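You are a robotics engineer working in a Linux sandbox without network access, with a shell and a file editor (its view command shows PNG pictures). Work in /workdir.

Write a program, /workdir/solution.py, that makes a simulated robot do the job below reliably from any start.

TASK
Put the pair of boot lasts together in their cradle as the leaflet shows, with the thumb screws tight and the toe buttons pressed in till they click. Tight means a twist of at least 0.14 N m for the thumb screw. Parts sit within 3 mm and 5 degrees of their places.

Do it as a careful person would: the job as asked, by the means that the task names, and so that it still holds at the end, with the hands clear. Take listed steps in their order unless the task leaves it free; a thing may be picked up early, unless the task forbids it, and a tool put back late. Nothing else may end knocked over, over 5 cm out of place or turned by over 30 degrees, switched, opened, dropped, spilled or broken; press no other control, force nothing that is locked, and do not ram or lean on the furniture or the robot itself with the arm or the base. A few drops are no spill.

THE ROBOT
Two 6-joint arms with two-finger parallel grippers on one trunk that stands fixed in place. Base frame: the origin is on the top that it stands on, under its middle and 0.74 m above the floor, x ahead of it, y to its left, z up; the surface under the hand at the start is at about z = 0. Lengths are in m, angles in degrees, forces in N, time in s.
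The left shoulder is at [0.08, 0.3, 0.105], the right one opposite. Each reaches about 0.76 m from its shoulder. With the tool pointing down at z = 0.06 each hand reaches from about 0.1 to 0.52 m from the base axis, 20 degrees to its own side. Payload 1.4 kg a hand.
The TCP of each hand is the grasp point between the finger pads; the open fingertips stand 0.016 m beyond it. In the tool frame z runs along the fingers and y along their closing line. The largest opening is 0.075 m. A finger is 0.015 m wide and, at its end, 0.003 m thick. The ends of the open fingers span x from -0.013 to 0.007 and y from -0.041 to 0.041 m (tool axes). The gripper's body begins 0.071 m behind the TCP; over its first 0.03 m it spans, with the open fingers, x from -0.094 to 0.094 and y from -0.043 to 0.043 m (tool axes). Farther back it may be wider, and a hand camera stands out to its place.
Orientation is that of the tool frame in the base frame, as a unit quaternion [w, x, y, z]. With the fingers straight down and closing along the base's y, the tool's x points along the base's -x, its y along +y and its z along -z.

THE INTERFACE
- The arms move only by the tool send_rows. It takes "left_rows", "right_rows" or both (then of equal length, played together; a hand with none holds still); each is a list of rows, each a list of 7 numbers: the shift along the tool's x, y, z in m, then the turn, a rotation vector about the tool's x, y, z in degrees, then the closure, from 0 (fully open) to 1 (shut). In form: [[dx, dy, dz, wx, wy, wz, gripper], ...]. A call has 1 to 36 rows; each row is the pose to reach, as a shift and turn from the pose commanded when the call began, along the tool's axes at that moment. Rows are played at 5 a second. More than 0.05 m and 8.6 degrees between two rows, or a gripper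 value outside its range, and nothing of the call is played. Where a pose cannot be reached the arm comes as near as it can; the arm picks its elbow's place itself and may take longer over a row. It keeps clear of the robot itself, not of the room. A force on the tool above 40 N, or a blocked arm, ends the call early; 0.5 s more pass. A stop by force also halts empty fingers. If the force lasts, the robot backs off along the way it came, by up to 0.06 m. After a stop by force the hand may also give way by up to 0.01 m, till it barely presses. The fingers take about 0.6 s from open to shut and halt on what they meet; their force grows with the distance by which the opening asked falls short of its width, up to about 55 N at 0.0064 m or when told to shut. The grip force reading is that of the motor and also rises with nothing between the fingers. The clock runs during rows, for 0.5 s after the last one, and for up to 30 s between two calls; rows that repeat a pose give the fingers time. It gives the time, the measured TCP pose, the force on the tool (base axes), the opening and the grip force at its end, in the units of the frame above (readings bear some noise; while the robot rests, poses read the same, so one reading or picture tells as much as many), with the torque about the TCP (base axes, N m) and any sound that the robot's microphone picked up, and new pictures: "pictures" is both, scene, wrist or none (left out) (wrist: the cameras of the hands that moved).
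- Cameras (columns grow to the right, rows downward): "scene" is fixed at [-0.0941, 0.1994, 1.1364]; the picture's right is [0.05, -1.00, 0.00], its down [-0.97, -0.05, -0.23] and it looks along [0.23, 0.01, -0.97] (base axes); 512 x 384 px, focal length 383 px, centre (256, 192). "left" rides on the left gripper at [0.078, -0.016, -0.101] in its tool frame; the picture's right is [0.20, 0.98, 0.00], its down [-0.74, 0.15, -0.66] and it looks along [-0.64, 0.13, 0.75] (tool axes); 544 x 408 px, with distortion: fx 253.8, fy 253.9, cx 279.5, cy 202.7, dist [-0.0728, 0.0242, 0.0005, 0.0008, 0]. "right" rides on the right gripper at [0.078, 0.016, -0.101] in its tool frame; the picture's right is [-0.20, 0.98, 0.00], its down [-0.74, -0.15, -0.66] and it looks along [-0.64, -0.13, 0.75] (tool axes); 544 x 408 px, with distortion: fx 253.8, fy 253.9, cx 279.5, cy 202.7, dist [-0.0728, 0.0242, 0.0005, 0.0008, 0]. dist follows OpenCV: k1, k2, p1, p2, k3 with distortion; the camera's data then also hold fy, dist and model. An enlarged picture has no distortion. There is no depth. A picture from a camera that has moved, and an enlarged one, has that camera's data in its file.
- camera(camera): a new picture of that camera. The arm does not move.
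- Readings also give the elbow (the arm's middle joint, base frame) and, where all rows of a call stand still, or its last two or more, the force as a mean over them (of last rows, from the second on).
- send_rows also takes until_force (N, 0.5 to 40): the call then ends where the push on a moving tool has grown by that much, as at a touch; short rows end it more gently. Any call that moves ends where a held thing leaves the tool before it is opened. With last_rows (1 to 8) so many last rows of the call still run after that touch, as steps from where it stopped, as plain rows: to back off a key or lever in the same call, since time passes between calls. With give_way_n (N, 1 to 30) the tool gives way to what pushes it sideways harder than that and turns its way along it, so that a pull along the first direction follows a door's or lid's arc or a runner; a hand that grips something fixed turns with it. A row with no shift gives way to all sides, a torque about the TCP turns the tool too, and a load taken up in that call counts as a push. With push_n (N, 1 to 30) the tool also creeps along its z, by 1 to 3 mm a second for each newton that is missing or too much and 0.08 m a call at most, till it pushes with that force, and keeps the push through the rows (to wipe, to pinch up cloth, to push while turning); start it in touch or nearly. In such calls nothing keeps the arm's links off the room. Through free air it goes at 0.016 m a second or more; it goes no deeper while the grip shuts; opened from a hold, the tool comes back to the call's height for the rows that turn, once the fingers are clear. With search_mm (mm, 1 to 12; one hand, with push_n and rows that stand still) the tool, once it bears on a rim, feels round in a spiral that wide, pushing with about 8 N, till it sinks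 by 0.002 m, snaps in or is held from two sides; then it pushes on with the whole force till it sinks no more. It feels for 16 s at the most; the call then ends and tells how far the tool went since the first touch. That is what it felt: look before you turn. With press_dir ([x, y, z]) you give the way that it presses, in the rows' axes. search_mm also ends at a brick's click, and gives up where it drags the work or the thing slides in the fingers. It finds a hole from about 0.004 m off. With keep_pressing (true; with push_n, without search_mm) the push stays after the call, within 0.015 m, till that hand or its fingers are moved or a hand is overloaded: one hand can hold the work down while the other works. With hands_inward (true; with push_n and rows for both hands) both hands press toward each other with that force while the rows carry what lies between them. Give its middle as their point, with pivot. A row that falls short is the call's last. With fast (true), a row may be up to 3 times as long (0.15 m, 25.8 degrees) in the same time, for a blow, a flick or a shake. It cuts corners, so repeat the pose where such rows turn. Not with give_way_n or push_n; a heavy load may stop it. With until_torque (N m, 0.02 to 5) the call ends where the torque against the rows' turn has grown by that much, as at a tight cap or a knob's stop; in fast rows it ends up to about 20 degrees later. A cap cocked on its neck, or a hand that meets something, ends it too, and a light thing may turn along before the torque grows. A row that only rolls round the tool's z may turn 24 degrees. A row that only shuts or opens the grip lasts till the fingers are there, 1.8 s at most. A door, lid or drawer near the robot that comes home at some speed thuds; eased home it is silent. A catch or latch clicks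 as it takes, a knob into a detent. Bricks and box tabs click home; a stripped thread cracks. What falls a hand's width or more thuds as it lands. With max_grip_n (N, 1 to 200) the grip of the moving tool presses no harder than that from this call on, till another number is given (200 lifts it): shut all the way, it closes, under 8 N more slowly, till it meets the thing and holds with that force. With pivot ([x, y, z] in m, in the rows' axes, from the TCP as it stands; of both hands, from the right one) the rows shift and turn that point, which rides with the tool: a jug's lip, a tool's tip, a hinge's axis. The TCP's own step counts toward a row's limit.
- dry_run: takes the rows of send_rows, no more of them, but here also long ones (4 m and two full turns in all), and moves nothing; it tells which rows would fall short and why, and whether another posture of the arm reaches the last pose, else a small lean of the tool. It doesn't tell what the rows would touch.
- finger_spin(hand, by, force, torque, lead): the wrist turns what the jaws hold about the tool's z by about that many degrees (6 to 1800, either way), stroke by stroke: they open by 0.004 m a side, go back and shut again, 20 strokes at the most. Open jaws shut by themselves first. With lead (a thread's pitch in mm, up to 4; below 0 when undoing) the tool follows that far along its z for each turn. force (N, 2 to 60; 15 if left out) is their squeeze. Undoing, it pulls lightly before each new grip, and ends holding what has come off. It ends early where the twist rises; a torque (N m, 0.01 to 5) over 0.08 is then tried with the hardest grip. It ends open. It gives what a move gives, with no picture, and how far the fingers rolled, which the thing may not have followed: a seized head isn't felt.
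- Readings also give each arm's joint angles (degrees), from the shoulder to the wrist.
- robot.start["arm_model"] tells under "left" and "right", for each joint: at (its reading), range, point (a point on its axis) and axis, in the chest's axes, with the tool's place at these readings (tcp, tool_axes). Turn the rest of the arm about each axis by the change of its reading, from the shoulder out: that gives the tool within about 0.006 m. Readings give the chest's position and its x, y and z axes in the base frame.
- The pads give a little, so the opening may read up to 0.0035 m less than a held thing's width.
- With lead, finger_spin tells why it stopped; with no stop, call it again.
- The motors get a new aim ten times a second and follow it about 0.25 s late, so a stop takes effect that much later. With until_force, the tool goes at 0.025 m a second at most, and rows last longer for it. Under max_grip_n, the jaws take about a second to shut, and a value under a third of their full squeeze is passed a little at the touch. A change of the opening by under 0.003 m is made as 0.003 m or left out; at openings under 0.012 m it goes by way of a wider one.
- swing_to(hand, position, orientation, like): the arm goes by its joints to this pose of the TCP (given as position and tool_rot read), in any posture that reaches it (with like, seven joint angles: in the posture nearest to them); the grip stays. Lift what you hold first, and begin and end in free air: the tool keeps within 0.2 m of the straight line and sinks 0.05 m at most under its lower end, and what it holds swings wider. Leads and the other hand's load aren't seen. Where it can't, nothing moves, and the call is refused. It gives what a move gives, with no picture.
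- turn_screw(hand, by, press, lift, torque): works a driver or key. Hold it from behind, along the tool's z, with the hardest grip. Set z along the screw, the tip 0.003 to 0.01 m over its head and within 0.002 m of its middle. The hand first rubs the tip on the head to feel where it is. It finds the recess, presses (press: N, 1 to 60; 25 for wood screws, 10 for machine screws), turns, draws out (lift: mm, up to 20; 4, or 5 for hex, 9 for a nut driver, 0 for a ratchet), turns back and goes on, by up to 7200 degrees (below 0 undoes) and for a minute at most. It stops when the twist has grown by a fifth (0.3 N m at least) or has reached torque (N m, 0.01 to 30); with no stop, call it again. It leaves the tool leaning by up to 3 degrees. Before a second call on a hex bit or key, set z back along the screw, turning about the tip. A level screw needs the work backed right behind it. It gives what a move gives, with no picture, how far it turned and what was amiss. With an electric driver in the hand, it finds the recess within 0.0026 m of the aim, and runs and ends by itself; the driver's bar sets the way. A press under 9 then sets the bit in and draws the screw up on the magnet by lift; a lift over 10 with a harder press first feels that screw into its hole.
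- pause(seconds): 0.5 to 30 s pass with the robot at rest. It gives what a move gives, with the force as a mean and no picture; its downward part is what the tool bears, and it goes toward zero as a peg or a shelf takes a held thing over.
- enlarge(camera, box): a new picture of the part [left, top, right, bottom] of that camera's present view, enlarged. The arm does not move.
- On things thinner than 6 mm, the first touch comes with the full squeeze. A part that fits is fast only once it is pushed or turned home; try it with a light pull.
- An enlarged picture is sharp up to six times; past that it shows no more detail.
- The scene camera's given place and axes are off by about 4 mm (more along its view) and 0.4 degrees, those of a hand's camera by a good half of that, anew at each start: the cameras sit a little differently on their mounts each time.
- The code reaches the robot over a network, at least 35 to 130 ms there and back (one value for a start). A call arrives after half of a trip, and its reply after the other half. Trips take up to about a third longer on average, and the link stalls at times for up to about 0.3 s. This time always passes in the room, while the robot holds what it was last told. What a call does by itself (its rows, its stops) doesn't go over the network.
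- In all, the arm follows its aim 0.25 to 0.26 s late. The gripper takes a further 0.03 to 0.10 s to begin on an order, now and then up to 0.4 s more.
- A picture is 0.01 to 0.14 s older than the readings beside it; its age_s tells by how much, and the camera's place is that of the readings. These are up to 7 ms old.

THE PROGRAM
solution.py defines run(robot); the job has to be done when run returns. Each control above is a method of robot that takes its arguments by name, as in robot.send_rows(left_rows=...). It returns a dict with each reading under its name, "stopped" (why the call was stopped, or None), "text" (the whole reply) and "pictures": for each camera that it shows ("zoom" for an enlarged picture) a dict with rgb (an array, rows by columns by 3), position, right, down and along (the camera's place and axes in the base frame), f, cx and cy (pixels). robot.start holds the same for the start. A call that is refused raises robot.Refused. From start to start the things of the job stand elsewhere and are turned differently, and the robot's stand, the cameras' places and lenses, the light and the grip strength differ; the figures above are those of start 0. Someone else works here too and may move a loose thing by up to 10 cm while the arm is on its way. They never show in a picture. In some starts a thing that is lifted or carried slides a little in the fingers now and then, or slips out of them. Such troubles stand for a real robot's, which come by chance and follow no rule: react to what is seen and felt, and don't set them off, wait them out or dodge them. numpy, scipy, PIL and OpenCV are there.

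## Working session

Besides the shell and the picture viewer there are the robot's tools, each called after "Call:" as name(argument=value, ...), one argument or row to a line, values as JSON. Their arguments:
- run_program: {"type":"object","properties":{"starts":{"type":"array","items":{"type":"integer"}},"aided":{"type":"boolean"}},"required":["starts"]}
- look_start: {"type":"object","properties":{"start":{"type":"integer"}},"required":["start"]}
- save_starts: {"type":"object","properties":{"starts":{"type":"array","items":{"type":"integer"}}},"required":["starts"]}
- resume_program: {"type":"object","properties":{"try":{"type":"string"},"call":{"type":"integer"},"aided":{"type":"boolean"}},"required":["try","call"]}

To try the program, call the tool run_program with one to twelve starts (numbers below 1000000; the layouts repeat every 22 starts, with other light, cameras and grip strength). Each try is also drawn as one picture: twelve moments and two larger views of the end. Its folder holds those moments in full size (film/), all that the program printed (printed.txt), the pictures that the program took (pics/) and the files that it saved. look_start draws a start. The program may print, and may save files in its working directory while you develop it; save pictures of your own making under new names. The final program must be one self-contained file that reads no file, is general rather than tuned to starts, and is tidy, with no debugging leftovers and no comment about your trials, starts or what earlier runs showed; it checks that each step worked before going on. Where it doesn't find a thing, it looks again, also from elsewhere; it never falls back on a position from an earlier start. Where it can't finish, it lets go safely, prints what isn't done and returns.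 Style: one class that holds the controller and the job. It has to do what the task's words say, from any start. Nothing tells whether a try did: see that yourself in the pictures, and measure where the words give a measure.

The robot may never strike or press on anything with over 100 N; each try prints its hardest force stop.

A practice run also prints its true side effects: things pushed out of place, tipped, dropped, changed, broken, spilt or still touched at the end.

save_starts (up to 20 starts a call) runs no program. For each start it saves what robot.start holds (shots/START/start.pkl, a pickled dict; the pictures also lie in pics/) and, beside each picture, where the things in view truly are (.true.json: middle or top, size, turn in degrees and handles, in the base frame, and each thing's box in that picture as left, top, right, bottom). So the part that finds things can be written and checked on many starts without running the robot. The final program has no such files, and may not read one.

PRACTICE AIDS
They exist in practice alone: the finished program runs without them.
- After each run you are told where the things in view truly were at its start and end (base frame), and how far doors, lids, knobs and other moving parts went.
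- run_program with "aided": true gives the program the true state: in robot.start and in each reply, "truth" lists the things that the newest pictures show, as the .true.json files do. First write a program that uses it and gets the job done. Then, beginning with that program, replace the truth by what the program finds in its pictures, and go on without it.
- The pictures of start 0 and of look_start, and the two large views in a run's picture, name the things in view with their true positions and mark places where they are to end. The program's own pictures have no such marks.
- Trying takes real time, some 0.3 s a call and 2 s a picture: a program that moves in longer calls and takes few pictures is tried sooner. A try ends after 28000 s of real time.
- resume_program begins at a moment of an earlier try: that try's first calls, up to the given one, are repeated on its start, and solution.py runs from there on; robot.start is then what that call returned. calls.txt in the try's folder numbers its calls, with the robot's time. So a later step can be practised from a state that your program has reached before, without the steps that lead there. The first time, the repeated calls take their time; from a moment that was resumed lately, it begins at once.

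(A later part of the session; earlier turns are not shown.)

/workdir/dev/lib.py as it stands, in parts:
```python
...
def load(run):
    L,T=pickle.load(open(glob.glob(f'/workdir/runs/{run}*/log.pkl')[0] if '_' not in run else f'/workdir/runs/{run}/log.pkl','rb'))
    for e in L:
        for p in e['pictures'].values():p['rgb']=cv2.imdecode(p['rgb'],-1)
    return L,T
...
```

Call:
run_program(
  starts=[17,30,23,27,29,31,33,36,37,40,41,48],
  aided=true,
)

```text
start 17: the program ran to its end; ended at 1190 s after 758 calls; force stops 0; side effects: none; picture: runs/034_start17/film.png
truly, at the start (base frame, m): left forepart middle [0.184, -0.116, 0.031], turned 71.0 degrees; left heel part middle [0.411, -0.105, 0.049], turned -179.0 degrees; left instep block middle [0.427, -0.194, 0.024], turned -176.0 degrees; steel thimble middle [0.092, 0.077, 0.021], turned 4.0 degrees; right forepart middle [0.244, 0.296, 0.031], turned 172.0 degrees; right heel part middle [0.417, 0.274, 0.049], turned 177.0 degrees; right instep block middle [0.531, 0.38, 0.024], turned -173.0 degrees; steel thimble middle [0.143, 0.188, 0.021], turned 81.0 degrees; thumb screw middle [0.068, -0.102, 0.007], turned 100.0 degrees; red toe button middle [0.521, -0.241, 0.007], turned 137.0 degrees; thumb screw middle [0.23, 0.47, 0.008], turned 41.0 degrees; blue toe button middle [0.122, 0.145, 0.007], turned 46.0 degrees; black tread block middle [0.386, -0.351, 0.01], turned -101.0 degrees; guide pin middle [0.468, -0.358, 0.027], turned 90.0 degrees; orange tread block middle [0.3, -0.35, 0.01], turned -43.0 degrees; thumb nut middle [0.468, -0.418, 0.027], turned 90.0 degrees
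truly, at the end (base frame, m): left forepart middle [0.278, 0.023, 0.036], turned -180.0 degrees; left heel part middle [0.403, 0.019, 0.054], turned 179.0 degrees; left instep block middle [0.341, 0.021, 0.079], turned -179.0 degrees; steel thimble middle [0.434, 0.022, 0.09], turned 106.0 degrees; right forepart middle [0.277, 0.138, 0.036], turned -180.0 degrees; right heel part middle [0.401, 0.141, 0.054], turned 180.0 degrees; right instep block middle [0.34, 0.14, 0.079], turned 180.0 degrees; steel thimble middle [0.433, 0.137, 0.09], turned 65.0 degrees; thumb screw middle [0.37, 0.023, 0.082], turned 164.0 degrees; red toe button middle [0.25, 0.023, 0.041], turned 180.0 degrees; thumb screw middle [0.369, 0.138, 0.082], turned 82.0 degrees; blue toe button middle [0.25, 0.137, 0.041], turned 173.0 degrees; orange tread block middle [0.3, -0.35, 0.01], turned -43.0 degrees; black tread block middle [0.386, -0.351, 0.01], turned -101.0 degrees
Both lasts are assembled in the cradle.

start 30: the program ran to its end; ended at 1352 s after 856 calls; force stops 0; side effects: none; picture: runs/034_start30/film.png
truly, at the start (base frame, m): left forepart middle [0.232, 0.102, 0.031], turned 40.0 degrees; left heel part middle [0.417, 0.086, 0.049], turned -177.0 degrees; left instep block middle [0.436, -0.065, 0.024], turned 176.0 degrees; steel thimble middle [0.391, 0.15, 0.021], turned -2.0 degrees; right forepart middle [0.195, 0.475, 0.031], turned 26.0 degrees; right heel part middle [0.414, 0.467, 0.049], turned 174.0 degrees; right instep block middle [0.498, 0.579, 0.024], turned -178.0 degrees; steel thimble middle [0.139, 0.671, 0.021], turned -114.0 degrees; thumb screw middle [0.235, 0.236, 0.015], turned 174.0 degrees; thumb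 screw middle [0.238, 0.374, 0.016], turned 139.0 degrees; blue toe button middle [0.332, 0.282, 0.019], turned 152.0 degrees; brass size insert middle [0.385, -0.235, 0.008], turned -90.0 degrees; thumb nut middle [0.468, -0.218, 0.027], turned 90.0 degrees; black tread block middle [0.301, -0.235, 0.01], turned -97.0 degrees; guide pin middle [0.468, -0.158, 0.027], turned 90.0 degrees; blue mould frame middle [0.418, -0.45, 0.016], turned -90.0 degrees
truly, at the end (base frame, m): left forepart middle [0.279, 0.221, 0.036], turned -179.0 degrees; left heel part middle [0.403, 0.217, 0.054], turned -180.0 degrees; left instep block middle [0.342, 0.219, 0.079], turned -179.0 degrees; steel thimble middle [0.434, 0.222, 0.09], turned 90.0 degrees; right forepart middle [0.278, 0.339, 0.036], turned 179.0 degrees; right heel part middle [0.402, 0.341, 0.054], turned 179.0 degrees; right instep block middle [0.341, 0.34, 0.079], turned 179.0 degrees; steel thimble middle [0.433, 0.337, 0.09], turned 137.0 degrees; thumb screw middle [0.37, 0.221, 0.082], turned -134.0 degrees; red toe button middle [0.251, 0.22, 0.041], turned -152.0 degrees; thumb screw middle [0.369, 0.338, 0.082], turned 130.0 degrees; blue toe button middle [0.251, 0.339, 0.041], turned 158.0 degrees; leaflet middle [0.597, 0.28, 0.133], turned -90.0 degrees; thumb nut middle [0.468, -0.218, 0.027], turned 90.0 degrees; brass size insert middle [0.385, -0.235, 0.008], turned -90.0 degrees; black tread block middle [0.386, -0.151, 0.01], turned -101.0 degrees
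Both lasts are assembled in the cradle.

start 23: the program ran to its end; ended at 1825 s after 1386 calls; force stops 0; side effects: none; picture: runs/034_start23/film.png
truly, at the start (base frame, m): left forepart middle [0.196, 0.188, 0.031], turned -10.0 degrees; left heel part middle [0.372, 0.179, 0.049], turned 175.0 degrees; left instep block middle [0.487, 0.079, 0.024], turned -166.0 degrees; steel thimble middle [0.141, 0.093, 0.021], turned -92.0 degrees; right forepart middle [0.243, 0.569, 0.031], turned 167.0 degrees; right heel part middle [0.417, 0.574, 0.049], turned 177.0 degrees; right instep block middle [0.426, 0.694, 0.024], turned -167.0 degrees; steel thimble middle [0.113, 0.422, 0.021], turned -69.0 degrees; thumb screw middle [0.264, 0.058, 0.036], turned 55.0 degrees; thumb screw middle [0.123, 0.695, 0.007], turned 117.0 degrees; blue toe button middle [0.113, 0.598, 0.007], turned 23.0 degrees; blue mould frame middle [0.418, -0.35, 0.016], turned -90.0 degrees; brass size insert middle [0.385, -0.135, 0.008], turned -90.0 degrees; leaflet middle [0.597, -0.35, 0.133], turned -90.0 degrees; thumb nut middle [0.468, -0.118, 0.027], turned 90.0 degrees; leaflet middle [0.6, 0.382, 0.133], turned -91.0 degrees
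truly, at the end (base frame, m): left forepart middle [0.279, 0.322, 0.036], turned 180.0 degrees; left heel part middle [0.403, 0.318, 0.054], turned 180.0 degrees; left instep block middle [0.342, 0.32, 0.079], turned 179.0 degrees; steel thimble middle [0.434, 0.437, 0.09], turned 13.0 degrees; right forepart middle [0.279, 0.439, 0.036], turned 180.0 degrees; right heel part middle [0.403, 0.442, 0.054], turned 180.0 degrees; right instep block middle [0.342, 0.44, 0.079], turned 180.0 degrees; steel thimble middle [0.434, 0.322, 0.09], turned -73.0 degrees; thumb screw middle [0.37, 0.438, 0.082], turned 113.0 degrees; thumb screw middle [0.37, 0.322, 0.082], turned -118.0 degrees; blue toe button middle [0.251, 0.439, 0.041], turned -171.0 degrees; thumb nut middle [0.468, -0.118, 0.027], turned 90.0 degrees; brass size insert middle [0.385, -0.135, 0.008], turned -90.0 degrees; black tread block middle [0.301, -0.135, 0.01], turned -97.0 degrees; black tread block middle [0.216, -0.137, 0.01], turned -52.0 degrees; black tread block middle [0.39, -0.054, 0.01], turned -97.0 degrees
STOP 66  stopped in row 6 (left hand): the held thing left the tool; the commanded pose is now the measured one []
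Both lasts are assembled in the cradle.

start 27: the program ran to its end; ended at 1348 s after 788 calls; force stops 0; side effects: none; picture: runs/034_start27/film.png
truly, at the start (base frame, m): left forepart middle [0.081, 0.127, 0.031], turned -16.0 degrees; left heel part middle [0.354, 0.172, 0.049], turned -173.0 degrees; left instep block middle [0.363, -0.006, 0.024], turned -178.0 degrees; steel thimble middle [0.451, 0.024, 0.021], turned -115.0 degrees; right forepart middle [0.136, 0.527, 0.031], turned 41.0 degrees; right heel part middle [0.36, 0.506, 0.049], turned 165.0 degrees; right instep block middle [0.377, 0.649, 0.024], turned 179.0 degrees; steel thimble middle [0.249, 0.299, 0.026], turned -6.0 degrees; thumb screw middle [0.221, 0.201, 0.014], turned -52.0 degrees; red toe button middle [0.271, 0.261, 0.012], turned -97.0 degrees; thumb screw middle [0.495, 0.587, 0.008], turned -155.0 degrees; blue mould frame middle [0.368, -0.4, 0.016], turned -90.0 degrees; thumb nut middle [0.418, -0.168, 0.027], turned 90.0 degrees; brass size insert middle [0.335, -0.185, 0.008], turned -90.0 degrees; leaflet middle [0.547, -0.4, 0.133], turned -90.0 degrees; guide pin middle [0.418, -0.108, 0.027], turned 90.0 degrees
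truly, at the end (base frame, m): left forepart middle [0.227, 0.272, 0.036], turned 179.0 degrees; left heel part middle [0.351, 0.267, 0.054], turned 179.0 degrees; left instep block middle [0.29, 0.27, 0.079], turned 179.0 degrees; steel thimble middle [0.382, 0.27, 0.09], turned -79.0 degrees; right forepart middle [0.229, 0.389, 0.036], turned 179.0 degrees; right heel part middle [0.353, 0.392, 0.054], turned 180.0 degrees; right instep block middle [0.292, 0.39, 0.079], turned 179.0 degrees; steel thimble middle [0.384, 0.387, 0.09], turned 73.0 degrees; thumb screw middle [0.318, 0.271, 0.082], turned -168.0 degrees; red toe button middle [0.199, 0.272, 0.041], turned -110.0 degrees; thumb screw middle [0.32, 0.388, 0.082], turned 122.0 degrees; blue toe button middle [0.201, 0.389, 0.041], turned 141.0 degrees; leaflet middle [0.547, 0.33, 0.133], turned -90.0 degrees; thumb nut middle [0.418, -0.168, 0.027], turned 90.0 degrees; guide pin middle [0.418, -0.108, 0.027], turned 90.0 degrees; brass size insert middle [0.335, -0.185, 0.008], turned -90.0 degrees
STOP 175  None ["left hand out of reach, approached as far as the arm can: row 5 (row 5: the arm would meet the robot's body; short by 0.006 m and 2.0 degrees)"]
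Both lasts are assembled in the cradle.

start 29: the program ran to its end; ended at 1604 s after 946 calls; force stops 0; side effects: none; picture: runs/034_start29/film.png
truly, at the start (base frame, m): left forepart middle [0.202, -0.07, 0.031], turned -177.0 degrees; left heel part middle [0.367, -0.064, 0.049], turned -177.0 degrees; left instep block middle [0.398, -0.198, 0.024], turned -154.0 degrees; steel thimble middle [0.098, 0.074, 0.021], turned -66.0 degrees; right forepart middle [0.211, 0.329, 0.031], turned -79.0 degrees; right heel part middle [0.367, 0.324, 0.049], turned 177.0 degrees; right instep block middle [0.44, 0.447, 0.024], turned 165.0 degrees; steel thimble middle [-0.015, 0.308, 0.021], turned 127.0 degrees; thumb screw middle [0.052, -0.103, 0.007], turned 173.0 degrees; red toe button middle [0.222, 0.065, 0.012], turned 26.0 degrees; thumb screw middle [0.157, 0.21, 0.015], turned 141.0 degrees; guide pin middle [0.418, -0.308, 0.027], turned 90.0 degrees; thumb nut middle [0.418, -0.368, 0.027], turned 90.0 degrees; black tread block middle [0.336, -0.301, 0.01], turned -101.0 degrees; brass size insert middle [0.335, -0.385, 0.008], turned -90.0 degrees; leaflet middle [0.547, 0.13, 0.133], turned -90.0 degrees
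truly, at the end (base frame, m): left forepart middle [0.229, 0.073, 0.036], turned 179.0 degrees; left heel part middle [0.353, 0.068, 0.054], turned 179.0 degrees; left instep block middle [0.291, 0.07, 0.079], turned 179.0 degrees; steel thimble middle [0.383, 0.072, 0.09], turned 36.0 degrees; right forepart middle [0.228, 0.187, 0.036], turned -180.0 degrees; right heel part middle [0.353, 0.191, 0.054], turned -180.0 degrees; right instep block middle [0.291, 0.189, 0.079], turned 180.0 degrees; steel thimble middle [-0.015, 0.308, 0.021], turned 127.0 degrees; thumb screw middle [0.32, 0.187, 0.082], turned -137.0 degrees; red toe button middle [0.201, 0.073, 0.041], turned 154.0 degrees; thumb screw middle [0.32, 0.072, 0.082], turned 166.0 degrees; blue toe button middle [0.201, 0.187, 0.041], turned -143.0 degrees; guide pin middle [0.418, -0.308, 0.027], turned 90.0 degrees; black tread block middle [0.336, -0.301, 0.01], turned -101.0 degrees; leaflet middle [0.547, 0.13, 0.133], turned -90.0 degrees; orange tread block middle [0.25, -0.3, 0.01], turned -43.0 degrees
Not done: right thimble (not in place)

start 31: the program ran to its end; ended at 1426 s after 890 calls; force stops 0; side effects: none; picture: runs/034_start31/film.png
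truly, at the start (base frame, m): left forepart middle [0.229, -0.182, 0.031], turned 128.0 degrees; left heel part middle [0.403, -0.149, 0.049], turned -178.0 degrees; left instep block middle [0.519, -0.285, 0.024], turned 152.0 degrees; steel thimble middle [0.368, 0.073, 0.026], turned 53.0 degrees; right forepart middle [0.254, 0.265, 0.031], turned -1.0 degrees; right heel part middle [0.417, 0.224, 0.049], turned 177.0 degrees; right instep block middle [0.487, 0.34, 0.024], turned -179.0 degrees; steel thimble middle [0.115, 0.092, 0.021], turned 33.0 degrees; thumb screw middle [0.101, -0.036, 0.007], turned -151.0 degrees; red toe button middle [0.45, -0.025, 0.012], turned 147.0 degrees; thumb screw middle [0.198, 0.17, 0.008], turned -142.0 degrees; blue toe button middle [0.139, 0.187, 0.007], turned -92.0 degrees; black tread block middle [0.386, -0.401, 0.01], turned -101.0 degrees; guide pin middle [0.468, -0.408, 0.027], turned 90.0 degrees; orange tread block middle [0.3, -0.4, 0.01], turned -43.0 degrees; thumb nut middle [0.468, -0.468, 0.027], turned 90.0 degrees
truly, at the end (base frame, m): left forepart middle [0.277, -0.027, 0.036], turned 180.0 degrees; left heel part middle [0.401, -0.032, 0.054], turned 179.0 degrees; left instep block middle [0.34, -0.03, 0.079], turned 179.0 degrees; steel thimble middle [0.432, 0.087, 0.09], turned 103.0 degrees; right forepart middle [0.277, 0.088, 0.036], turned 180.0 degrees; right heel part middle [0.401, 0.091, 0.054], turned 179.0 degrees; right instep block middle [0.34, 0.09, 0.079], turned 179.0 degrees; steel thimble middle [0.432, -0.029, 0.09], turned 151.0 degrees; thumb screw middle [0.369, -0.028, 0.082], turned 149.0 degrees; red toe button middle [0.25, -0.027, 0.041], turned -27.0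 degrees; thumb screw middle [0.368, 0.088, 0.082], turned -177.0 degrees; blue toe button middle [0.249, 0.089, 0.041], turned 118.0 degrees
Both lasts are assembled in the cradle.

start 33: the program ran to its end; ended at 1411 s after 842 calls; force stops 0; side effects: none; picture: runs/034_start33/film.png
truly, at the start (base frame, m): left forepart middle [0.252, 0.08, 0.031], turned -177.0 degrees; left heel part middle [0.417, 0.086, 0.049], turned -177.0 degrees; left instep block middle [0.467, -0.043, 0.024], turned -173.0 degrees; steel thimble middle [0.341, 0.235, 0.026], turned -139.0 degrees; right forepart middle [0.067, 0.556, 0.031], turned -45.0 degrees; right heel part middle [0.307, 0.453, 0.049], turned -178.0 degrees; right instep block middle [0.413, 0.558, 0.024], turned -173.0 degrees; steel thimble middle [0.184, 0.479, 0.021], turned 153.0 degrees; thumb screw middle [0.074, 0.135, 0.007], turned 164.0 degrees; red toe button middle [0.374, 0.15, 0.007], turned -43.0 degrees; thumb screw middle [0.442, 0.639, 0.008], turned -19.0 degrees; blue toe button middle [0.306, 0.36, 0.012], turned 113.0 degrees; brass size insert middle [0.385, -0.235, 0.008], turned -90.0 degrees; thumb nut middle [0.468, -0.218, 0.027], turned 90.0 degrees; black tread block middle [0.301, -0.235, 0.01], turned -97.0 degrees; guide pin middle [0.468, -0.158, 0.027], turned 90.0 degrees
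truly, at the end (base frame, m): left forepart middle [0.278, 0.221, 0.036], turned -179.0 degrees; left heel part middle [0.403, 0.217, 0.054], turned -180.0 degrees; left instep block middle [0.341, 0.22, 0.079], turned -180.0 degrees; steel thimble middle [0.434, 0.221, 0.09], turned -123.0 degrees; right forepart middle [0.278, 0.339, 0.036], turned 179.0 degrees; right heel part middle [0.403, 0.342, 0.054], turned 179.0 degrees; right instep block middle [0.341, 0.34, 0.079], turned 179.0 degrees; steel thimble middle [0.434, 0.337, 0.09], turned 92.0 degrees; thumb screw middle [0.37, 0.221, 0.082], turned 177.0 degrees; red toe button middle [0.251, 0.221, 0.041], turned -100.0 degrees; thumb screw middle [0.37, 0.338, 0.082], turned 102.0 degrees; blue toe button middle [0.251, 0.339, 0.041], turned 140.0 degrees; leaflet middle [0.597, 0.28, 0.133], turned -90.0 degrees; thumb nut middle [0.468, -0.218, 0.027], turned 90.0 degrees; guide pin middle [0.468, -0.158, 0.027], turned 90.0 degrees; brass size insert middle [0.385, -0.235, 0.008], turned -90.0 degrees
STOP 90  stopped in row 20 (left hand): the held thing left the tool; the commanded pose is now the measured one []
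STOP 197  stopped in row 6 (left hand): the held thing left the tool; the commanded pose is now the measured one []
Both lasts are assembled in the cradle.

start 36: the program ran to its end; ended at 1160 s after 746 calls; force stops 0; side effects: none; picture: runs/034_start36/film.png
truly, at the start (base frame, m): left forepart middle [0.202, -0.007, 0.031], turned -41.0 degrees; left heel part middle [0.387, -0.001, 0.049], turned 175.0 degrees; left instep block middle [0.4, -0.105, 0.024], turned -177.0 degrees; right forepart middle [0.208, 0.391, 0.031], turned 153.0 degrees; right heel part middle [0.417, 0.374, 0.049], turned 177.0 degrees; right instep block middle [0.496, 0.5, 0.024], turned -175.0 degrees; steel thimble middle [0.288, 0.222, 0.026], turned 93.0 degrees; red toe button middle [0.217, 0.17, 0.019], turned -38.0 degrees; blue toe button middle [0.227, 0.223, 0.012], turned -97.0 degrees; thumb nut middle [0.468, -0.318, 0.027], turned 90.0 degrees; brass size insert middle [0.385, -0.335, 0.008], turned -90.0 degrees; black tread block middle [0.386, -0.251, 0.01], turned -101.0 degrees; guide pin middle [0.468, -0.258, 0.027], turned 90.0 degrees; black tread block middle [0.301, -0.335, 0.01], turned -97.0 degrees; leaflet middle [0.597, 0.18, 0.133], turned -90.0 degrees; blue mould frame middle [0.418, -0.55, 0.016], turned -90.0 degrees
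truly, at the end (base frame, m): left forepart middle [0.277, 0.123, 0.036], turned 180.0 degrees; left heel part middle [0.401, 0.117, 0.054], turned 179.0 degrees; left instep block middle [0.34, 0.12, 0.079], turned 180.0 degrees; steel thimble middle [0.433, 0.237, 0.09], turned 15.0 degrees; right forepart middle [0.278, 0.237, 0.036], turned -180.0 degrees; right heel part middle [0.402, 0.241, 0.054], turned -180.0 degrees; right instep block middle [0.341, 0.239, 0.079], turned 180.0 degrees; steel thimble middle [0.432, 0.121, 0.09], turned 114.0 degrees; thumb screw middle [0.368, 0.122, 0.082], turned 135.0 degrees; red toe button middle [0.25, 0.123, 0.041], turned -171.0 degrees; thumb screw middle [0.369, 0.237, 0.082], turned 85.0 degrees; blue toe button middle [0.251, 0.237, 0.041], turned 76.0 degrees; leaflet middle [0.597, 0.18, 0.133], turned -90.0 degrees; guide pin middle [0.468, -0.258, 0.027], turned 90.0 degrees; black tread block middle [0.386, -0.251, 0.01], turned -101.0 degrees
Both lasts are assembled in the cradle.

start 37: the program ran to its end; ended at 1740 s after 1000 calls; force stops 0; side effects: none; picture: runs/034_start37/film.png
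truly, at the start (base frame, m): left forepart middle [0.112, 0.165, 0.031], turned 176.0 degrees; left heel part middle [0.367, 0.136, 0.049], turned -177.0 degrees; left instep block middle [0.388, 0.008, 0.024], turned -163.0 degrees; steel thimble middle [0.057, 0.076, 0.021], turned -69.0 degrees; right forepart middle [0.04, 0.477, 0.031], turned 72.0 degrees; right heel part middle [0.335, 0.516, 0.049], turned -23.0 degrees; right instep block middle [0.358, 0.654, 0.024], turned -166.0 degrees; steel thimble middle [-0.019, 0.636, 0.021], turned 62.0 degrees; thumb screw middle [0.268, -0.041, 0.008], turned -34.0 degrees; red toe button middle [0.174, -0.021, 0.007], turned -132.0 degrees; thumb screw middle [0.345, 0.372, 0.016], turned -137.0 degrees; blue mould frame middle [0.368, -0.4, 0.016], turned -90.0 degrees; leaflet middle [0.547, 0.33, 0.133], turned -90.0 degrees; thumb nut middle [0.418, -0.168, 0.027], turned 90.0 degrees; brass size insert middle [0.335, -0.185, 0.008], turned -90.0 degrees; leaflet middle [0.547, -0.4, 0.133], turned -90.0 degrees
truly, at the end (base frame, m): left forepart middle [0.228, 0.273, 0.036], turned 180.0 degrees; left heel part middle [0.352, 0.268, 0.054], turned 179.0 degrees; left instep block middle [0.291, 0.271, 0.079], turned -180.0 degrees; steel thimble middle [0.384, 0.272, 0.09], turned 66.0 degrees; right forepart middle [0.228, 0.389, 0.036], turned 179.0 degrees; right heel part middle [0.353, 0.392, 0.054], turned 180.0 degrees; right instep block middle [0.291, 0.39, 0.079], turned 179.0 degrees; steel thimble middle [0.384, 0.388, 0.09], turned -55.0 degrees; thumb screw middle [0.32, 0.388, 0.082], turned 122.0 degrees; thumb screw middle [0.32, 0.272, 0.082], turned -139.0 degrees; blue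 toe button middle [0.201, 0.389, 0.041], turned 113.0 degrees; leaflet middle [0.547, 0.33, 0.133], turned -90.0 degrees; thumb nut middle [0.418, -0.168, 0.027], turned 90.0 degrees; brass size insert middle [0.335, -0.185, 0.008], turned -90.0 degrees; guide pin middle [0.418, -0.108, 0.027], turned 90.0 degrees; black tread block middle [0.251, -0.185, 0.01], turned -97.0 degrees
Both lasts are assembled in the cradle.

start 40: the program ran to its end; ended at 1455 s after 1046 calls; force stops 0; side effects: none; picture: runs/034_start40/film.png
truly, at the start (base frame, m): left forepart middle [0.213, 0.212, 0.031], turned 177.0 degrees; left heel part middle [0.417, 0.186, 0.049], turned -177.0 degrees; left instep block middle [0.407, 0.06, 0.024], turned -179.0 degrees; steel thimble middle [0.237, 0.094, 0.021], turned -127.0 degrees; right forepart middle [0.099, 0.524, 0.031], turned 60.0 degrees; right heel part middle [0.381, 0.583, 0.049], turned -174.0 degrees; right instep block middle [0.412, 0.685, 0.024], turned 173.0 degrees; steel thimble middle [0.424, 0.762, 0.021], turned -82.0 degrees; thumb screw middle [0.597, 0.112, 0.008], turned -142.0 degrees; red toe button middle [0.513, 0.104, 0.007], turned 123.0 degrees; thumb screw middle [0.105, 0.723, 0.008], turned 44.0 degrees; blue toe button middle [0.272, 0.757, 0.007], turned -128.0 degrees; blue mould frame middle [0.418, -0.35, 0.016], turned -90.0 degrees; brass size insert middle [0.385, -0.135, 0.008], turned -90.0 degrees; leaflet middle [0.597, -0.35, 0.133], turned -90.0 degrees; thumb nut middle [0.468, -0.118, 0.027], turned 90.0 degrees
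truly, at the end (base frame, m): left forepart middle [0.278, 0.323, 0.036], turned 180.0 degrees; left heel part middle [0.403, 0.318, 0.054], turned 179.0 degrees; left instep block middle [0.341, 0.321, 0.079], turned 180.0 degrees; steel thimble middle [0.434, 0.322, 0.09], turned -116.0 degrees; right forepart middle [0.279, 0.439, 0.036], turned 180.0 degrees; right heel part middle [0.403, 0.442, 0.054], turned 179.0 degrees; right instep block middle [0.342, 0.441, 0.079], turned 180.0 degrees; steel thimble middle [0.434, 0.438, 0.09], turned -166.0 degrees; thumb screw middle [0.37, 0.322, 0.082], turned -126.0 degrees; red toe button middle [0.251, 0.323, 0.041], turned 141.0 degrees; thumb screw middle [0.37, 0.438, 0.082], turned 137.0 degrees; blue toe button middle [0.251, 0.439, 0.041], turned 155.0 degrees; thumb nut middle [0.468, -0.118, 0.027], turned 90.0 degrees; brass size insert middle [0.385, -0.135, 0.008], turned -90.0 degrees; black tread block middle [0.301, -0.135, 0.01], turned -97.0 degrees; black tread block middle [0.215, -0.136, 0.01], turned -56.0 degrees
STOP 1015  stopped in row 5 (left hand): it sank and bears again, or is held from two sides; the commanded pose is now the measured one []
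Both lasts are assembled in the cradle.

start 41: the program ran to its end; ended at 1435 s after 898 calls; force stops 0; side effects: none; picture: runs/034_start41/film.png
truly, at the start (base frame, m): left forepart middle [0.212, -0.135, 0.031], turned -156.0 degrees; left heel part middle [0.399, -0.103, 0.049], turned -172.0 degrees; left instep block middle [0.477, -0.212, 0.024], turned -164.0 degrees; steel thimble middle [0.372, -0.184, 0.021], turned -134.0 degrees; right forepart middle [0.213, 0.256, 0.031], turned -163.0 degrees; right heel part middle [0.417, 0.274, 0.049], turned 177.0 degrees; right instep block middle [0.443, 0.379, 0.024], turned -174.0 degrees; steel thimble middle [0.441, 0.448, 0.021], turned 62.0 degrees; thumb screw middle [0.331, 0.045, 0.016], turned 59.0 degrees; red toe button middle [0.484, -0.28, 0.007], turned 88.0 degrees; thumb screw middle [0.222, 0.345, 0.007], turned -88.0 degrees; blue toe button middle [0.246, 0.124, 0.012], turned 179.0 degrees; black tread block middle [0.386, -0.351, 0.01], turned -101.0 degrees; guide pin middle [0.468, -0.358, 0.027], turned 90.0 degrees; orange tread block middle [0.3, -0.35, 0.01], turned -43.0 degrees; thumb nut middle [0.468, -0.418, 0.027], turned 90.0 degrees
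truly, at the end (base frame, m): left forepart middle [0.277, 0.022, 0.036], turned 180.0 degrees; left heel part middle [0.401, 0.018, 0.054], turned -180.0 degrees; left instep block middle [0.34, 0.02, 0.079], turned -180.0 degrees; steel thimble middle [0.433, 0.137, 0.09], turned -105.0 degrees; right forepart middle [0.278, 0.139, 0.036], turned 179.0 degrees; right heel part middle [0.402, 0.141, 0.054], turned 179.0 degrees; right instep block middle [0.341, 0.14, 0.079], turned 180.0 degrees; steel thimble middle [0.432, 0.022, 0.09], turned -13.0 degrees; thumb screw middle [0.368, 0.022, 0.082], turned 164.0 degrees; red toe button middle [0.249, 0.022, 0.041], turned -171.0 degrees; thumb screw middle [0.369, 0.138, 0.082], turned 146.0 degrees; blue toe button middle [0.251, 0.139, 0.041], turned 172.0 degrees
Both lasts are assembled in the cradle.

start 48: the program ran to its end; ended at 1553 s after 905 calls; force stops 0; side effects: none; picture: runs/034_start48/film.png
truly, at the start (base frame, m): left forepart middle [0.188, 0.103, 0.031], turned -37.0 degrees; left heel part middle [0.417, 0.086, 0.049], turned -177.0 degrees; left instep block middle [0.456, -0.057, 0.024], turned -178.0 degrees; steel thimble middle [0.316, 0.07, 0.021], turned -19.0 degrees; right forepart middle [0.114, 0.487, 0.031], turned 59.0 degrees; right heel part middle [0.376, 0.471, 0.049], turned -160.0 degrees; right instep block middle [0.455, 0.619, 0.024], turned 176.0 degrees; steel thimble middle [0.129, 0.611, 0.021], turned -69.0 degrees; thumb screw middle [0.405, 0.159, 0.015], turned -61.0 degrees; red toe button middle [0.217, -0.11, 0.007], turned 79.0 degrees; thumb screw middle [0.305, 0.559, 0.007], turned 57.0 degrees; blue toe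 button middle [0.307, 0.416, 0.01], turned -147.0 degrees; brass size insert middle [0.385, -0.235, 0.008], turned -90.0 degrees; thumb nut middle [0.468, -0.218, 0.027], turned 90.0 degrees; guide pin middle [0.468, -0.158, 0.027], turned 90.0 degrees; blue mould frame middle [0.418, -0.45, 0.016], turned -90.0 degrees
truly, at the end (base frame, m): left forepart middle [0.278, 0.221, 0.036], turned -180.0 degrees; left heel part middle [0.402, 0.217, 0.054], turned -179.0 degrees; left instep block middle [0.341, 0.219, 0.079], turned -179.0 degrees; steel thimble middle [0.433, 0.337, 0.09], turned -5.0 degrees; right forepart middle [0.279, 0.339, 0.036], turned 179.0 degrees; right heel part middle [0.403, 0.342, 0.054], turned 179.0 degrees; right instep block middle [0.341, 0.34, 0.079], turned 179.0 degrees; steel thimble middle [0.433, 0.221, 0.09], turned -160.0 degrees; thumb screw middle [0.37, 0.338, 0.082], turned 133.0 degrees; red toe button middle [0.25, 0.221, 0.041], turned -176.0 degrees; thumb screw middle [0.37, 0.221, 0.082], turned -143.0 degrees; blue toe button middle [0.251, 0.34, 0.041], turned 87.0 degrees; orange tread block middle [0.3, -0.15, 0.01], turned -43.0 degrees; black tread block middle [0.388, -0.151, 0.01], turned -104.0 degrees; leaflet middle [0.599, 0.342, 0.133], turned -90.0 degrees; black tread block middle [0.214, -0.136, 0.01], turned -125.0 degrees
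STOP 197  None ["left hand out of reach, approached as far as the arm can: row 4 (row 4: the arm would meet the robot's body; short by 0.004 m and 0.0 degrees)"]
Both lasts are assembled in the cradle.
```

```bash
cd /workdir/dev; cat l.sh; grep -n "thimble" ../runs/034_start29/lines.txt | cut -c1-170 | head -70; python3 - <<'EOF'
import json,glob
for s in range(22):
    for f in glob.glob(f'/workdir/shots/{s}/pics/000_scene.true.json'):
        T=json.load(open(f))['things']
        print(s,[(t['name'].split()[-1][:3],t['centre'][:2]) for t in T if any(k in t['name'] for k in ('thimble','screw','button')) and t['centre'][0]<0.075])
EOF
```

```text
#!/bin/bash
# l.sh run [from [to]] : condensed log
awk -v a=${2:-0} -v b=${3:-99999} '$1+0>=a && $1+0<=b' /workdir/runs/$1/lines.txt | grep -v ' ~ ' | grep -v 'None 0$' | grep -Ev "${X:-^$}" | cut -c1-${W:-120}
7:10 left thimble hollow [0.11 0.07 0.04] 0.66 1
22:35 right thimble hollow [0.42 -0.37 0.04] None 0
24:39 right thimble hollow [0.01 0.31 0.04] 0.69 1
463:592 move left thimble (left 0.4 None 33 0)
470:603 closed left thimble 0.0198 [0.0006 0.0005 0.0001 0.0020 0.0024 0.0039]
476:610 aim left thimble True 11.8 (cc lh rh lt)
480:615 aim left thimble True 1.4 (cc lh rh ls lt)
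484:620 aim left thimble True 1 (cc lh rh ls lt)
490:626 aim left thimble True 1 (cc lh rh ls lt)
492:629 aim left thimble True 1.1 (cc lh rh ls lt)
498:635 aim left thimble True 0.9 (cc lh rh ls lt)
500:638 aim left thimble True 1 (cc lh rh ls lt)
506:644 aim left thimble True 3.3 (cc lh rh ls lt)
510:649 aim left thimble True 0.7 (cc lh rh ls lt)
518:657 aim left thimble True 3.1 (cc lh rh ls lt)
522:662 aim left thimble True 1.4 (cc lh rh ls lt)
535:674 seated? left thimble [0.1 0.0 -0.0 0.5 1.8 -0.1]
536:674 snap left thimble t 1097
537:674 DONE left thimble
544:687 move right thimble None
550:699 move right thimble None
556:711 move right thimble None
557:711 snap right thimble t 1171
558:711 FAILED right thimble
705:907 move right thimble None
711:919 move right thimble None
714:926 right thimble hollow [0.01 0.32 0.04] None 0
715:927 right thimble grey [0.03 0.32 0.01] None 0
717:931 right thimble grey [0.10 0.38 0.01] None 0
719:935 right thimble hollow [0.01 0.32 0.04] 0.77 1
720:935 move right thimble None
721:935 snap right thimble t 1584
722:935 FAILED right thimble
0 []
1 []
2 [('scr', [0.072, 0.174])]
3 [('scr', [0.054, 0.096])]
4 []
5 []
6 [('scr', [0.063, 0.102])]
7 [('thi', [-0.015, 0.308]), ('scr', [0.052, -0.103])]
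8 []
9 []
10 []
11 [('scr', [0.074, 0.135])]
12 []
13 []
14 []
15 [('thi', [0.057, 0.076]), ('thi', [-0.019, 0.636])]
16 []
17 [('scr', [0.068, -0.102])]
18 []
19 []
```

View /workdir/runs/034_start29/film.png

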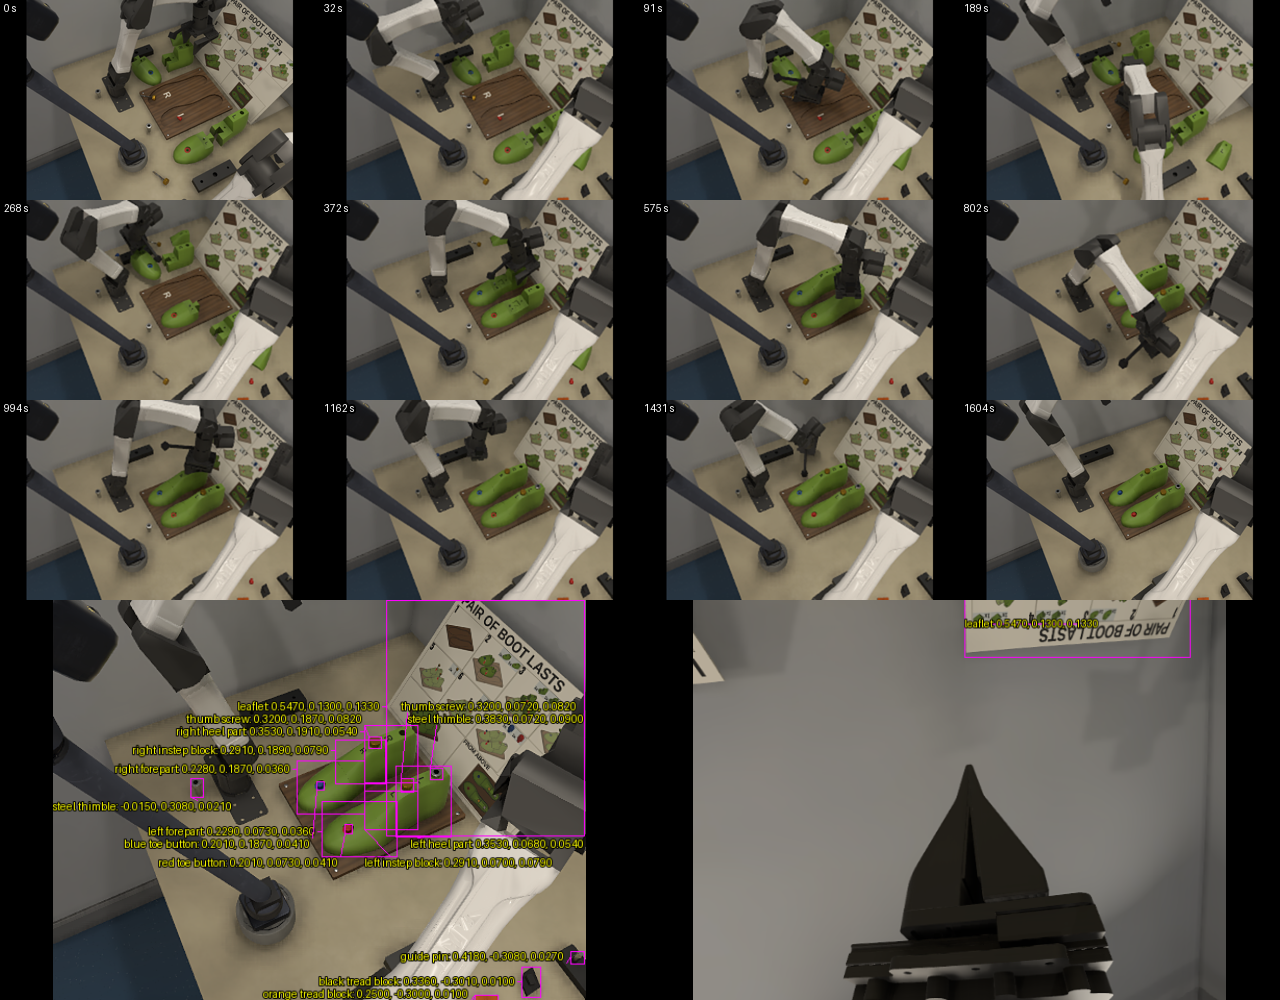

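```bash
cd /workdir/dev; export OMP_NUM_THREADS=1 OPENBLAS_NUM_THREADS=1; ls -d ../runs/*_start7; for r in ../runs/*_start7; do echo $r; grep -E "move .* thimble|DONE .* thimble|FAILED" $r/lines.txt 2>/dev/null| head -8; done; sed -n 1,33p ../src/a_kin.py; sed -n 112,186p ../src/a_kin.py; sed -n 259,289p ../src/b_shapes.py
```

```text
../runs/011_start7
../runs/031_start7
../runs/011_start7
../runs/031_start7
635 move right thimble None
677 move right thimble None
726 move right thimble None
792 move right thimble None
1041 FAILED left instep
1053 move right thimble None
1258 move right thimble None
1270 move right thimble None
"""Assemble a pair of boot lasts in their cradle.

The hand cameras find the parts by fitting edge models to the pictures. The same fits feed a Kalman filter that
learns how the arms truly stand, so that every grasp and every fit is aimed by sight. Lengths are in metres and
joint angles in degrees, except in the tables of shapes, which are in millimetres. Poses are 4 x 4 matrices.
"""
import re
from types import SimpleNamespace as Record

import cv2
import numpy as np
from scipy.spatial import ConvexHull, cKDTree
from scipy.spatial.transform import Rotation

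MM = 1e-3
DEGREE = np.pi / 180

# ---------------------------------------------------------------------------------------------------- geometry

X, Y, Z = range(3)


def pose(rotation=np.eye(3), position=(0, 0, 0)):
    position = np.asarray(position, float)
    out = np.zeros(np.broadcast_shapes(rotation.shape[:-2], position.shape[:-1]) + (4, 4))
    out[..., :3, :3], out[..., :3, 3], out[..., 3, 3] = rotation, position, 1
    return out


def shift(x, y, z):
    return pose(position=np.stack(np.broadcast_arrays(x, y, z), -1))


    return points[np.unique(keys, return_index=True)[1]]


# -------------------------------------------------------------------------------------------------- the robot

SIDES = {'left': 1, 'right': -1}
LOWEST = np.array([-148., -88, 20, -88, 2, -118])
HIGHEST = np.array([173., 118, 175, 88, 178, 118])
DOWN = np.diag([-1., 1, -1, 1])
WRIST_TO_TCP = np.array([0.044, 0, 0.1663])
FULL_OPENING = 0.075


def shoulder(side):
    return np.array([0.06, 0.3 * side, 0.105])


def links(side, q, foot=np.eye(4)):
    """Frames of the six links, each at its joint, and of the tool; q may be a stack of postures."""
    q = np.asarray(q, float)
    steps = (shift(*shoulder(side)) @ turn(Z, -side * q[..., 0]), shift(0.02, 0, 0) @ turn(Y, q[..., 1]),
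             shift(0, 0, 0.264) @ turn(Y, q[..., 2] - 90), shift(0.245, 0, 0.06) @ turn(Y, q[..., 3] - 90),
             shift(0, 0, -0.074) @ turn(X, side * (q[..., 4] - 90)), turn(Z, side * q[..., 5]),
             DOWN @ shift(*WRIST_TO_TCP))
    frames = [foot @ steps[0]]
    for step in steps[1:]:
        frames.append(frames[-1] @ step)
    return frames


def tool_pose(side, q, foot=np.eye(4)):
    return links(side, q, foot)[-1]


def joint_lines(side, frames):
    """A point on each joint's axis, and that axis."""
    axes = [sign * frame[..., :3, axis] for frame, axis, sign in zip(frames, (Z, Y, Y, Y, X, Z),
                                                                   (-side, 1, 1, 1, side, side))]
    return np.stack([frame[..., :3, 3] for frame in frames[:6]], -2), np.stack(axes, -2)


def weight_torques(side, q):
    """Rough torque of the arm's own weight about each joint, in N m."""
    frames = links(side, q)
    points, axes = joint_lines(side, frames)
    masses = np.array([0, 1.3, 1.0, 0.45, 0.4, 0.6])
    ends = np.concatenate([points[..., 1:, :], apply(frames[5], np.array([[0, 0, -0.14]]))], -2)
    beyond = np.triu(np.ones((6, 6))) * masses
    levers = beyond @ ((points + ends) / 2) - beyond.sum(1)[:, None] * points
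    return np.sum(axes * np.cross(levers, [0, 0, -9.81]), -1)


def posture(side, tool):
    """Joint angles, elbow up, for a tool pose or a stack of them; NaN where the arm is too short."""
    wrist = tool[..., :3, 3] - tool[..., :3, :3] @ WRIST_TO_TCP - shoulder(side)
    yaw = np.degrees(np.arctan2(wrist[..., 1], wrist[..., 0]))
    local = turn(Z, -yaw) @ tool @ DOWN
    roll = np.degrees(np.arcsin(np.clip(-local[..., 1, 2], -1, 1)))
    pitch = np.arctan2(local[..., 0, 2], local[..., 2, 2])
    spin = np.degrees(np.arctan2(local[..., 1, 0], local[..., 1, 1]))
    out = np.hypot(wrist[..., 0], wrist[..., 1]) - 0.02 + 0.074 * np.sin(pitch)
    up = wrist[..., 2] + 0.074 * np.cos(pitch)
    upper, lower, span = 0.264, np.hypot(0.245, 0.06), np.hypot(out, up)
    with np.errstate(invalid='ignore'):
        lean = np.arctan2(out, up) - np.arccos((upper ** 2 + span ** 2 - lower ** 2) / (2 * upper * span))
        bend = np.pi + np.arctan2(0.06, 0.245) - np.arccos((upper ** 2 + lower ** 2 - span ** 2) / (2 * upper * lower))
    return np.stack([-side * yaw, lean / DEGREE, bend / DEGREE, (pitch - lean - bend) / DEGREE + 180,
                     90 + side * roll, side * spin], -1)


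def camera_mount(side):
    along = unit(np.array([-0.6433, 0.1333 * side, 0.7539]))
    right = np.array([0.2028 * side, 0.9792, 0])
    right = unit(right - along * (right @ along))
    return pose(np.c_[right, np.cross(along, right), along], [0.078, -0.0163 * side, -0.1005])


def stand_points():
    """The feet of the two arms and the camera post between them."""
    spheres = [(-0.27 * z, 0, z, 0.03) for z in np.arange(0.1, 0.7, 0.025)]
    spheres += [(0, 0, z, 0.047) for z in (0, 0.025, 0.05, 0.07)]
    spheres += [(0.06, 0.3 * side, z, 0.04) for side in (1, -1) for z in (0, 0.025, 0.05, 0.08, 0.105)]
    plates = [grid(np.linspace(0.024, 0.096, 13), side * np.linspace(0.2, 0.4, 34), [0.003]) for side in (1, -1)]
    return np.concatenate([sphere_points(np.array(spheres))] + plates)


def segment_distance(points, start, end):
    along = np.subtract(end, start)
    return norm(points - start - np.clip((points - start) @ along / (along @ along), 0, 1)[..., None] * along)


# The robot keeps a stouter hand than the true one off its own body; these spheres stand for it.
GUARDED = np.array([(1, -2, 4, 23), (-19, -2, -28, 32), (-18, 1, -74, 53), (-65, -1, -76, 53), (-44, 0, -163, 46),
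                    (89, -20, -111, 25), (18, -4, -78, 25)]) * MM


def guard_gap(q):
    """Roughly how far either hand may still go toward its shoulder, its foot, the post or its upper arm."""
    frames = links(1, q)
    centres = apply(frames[-1], GUARDED[:, :3])
    distances = [segment_distance(centres, (0.06, 0.3, 0), (0.06, 0.3, 0.103)) - 0.05,
                 norm((np.abs(centres - [0.059, 0.3, 0]) - [0.024, 0.096, 0.046]).clip(0)),
                 segment_distance(centres, (0.013, 0, 0), (-0.177, 0, 0.7)) - 0.013,
                 segment_distance(centres, (0, 0, 0), (0, 0, 0.047)) - 0.035,
                 segment_distance(apply(inverse(frames[1]), centres), (0, 0, 0), (0, 0, 0.264)) - 0.028]
    return (np.min(distances, 0) - GUARDED[:, 3]).min(-1)
```

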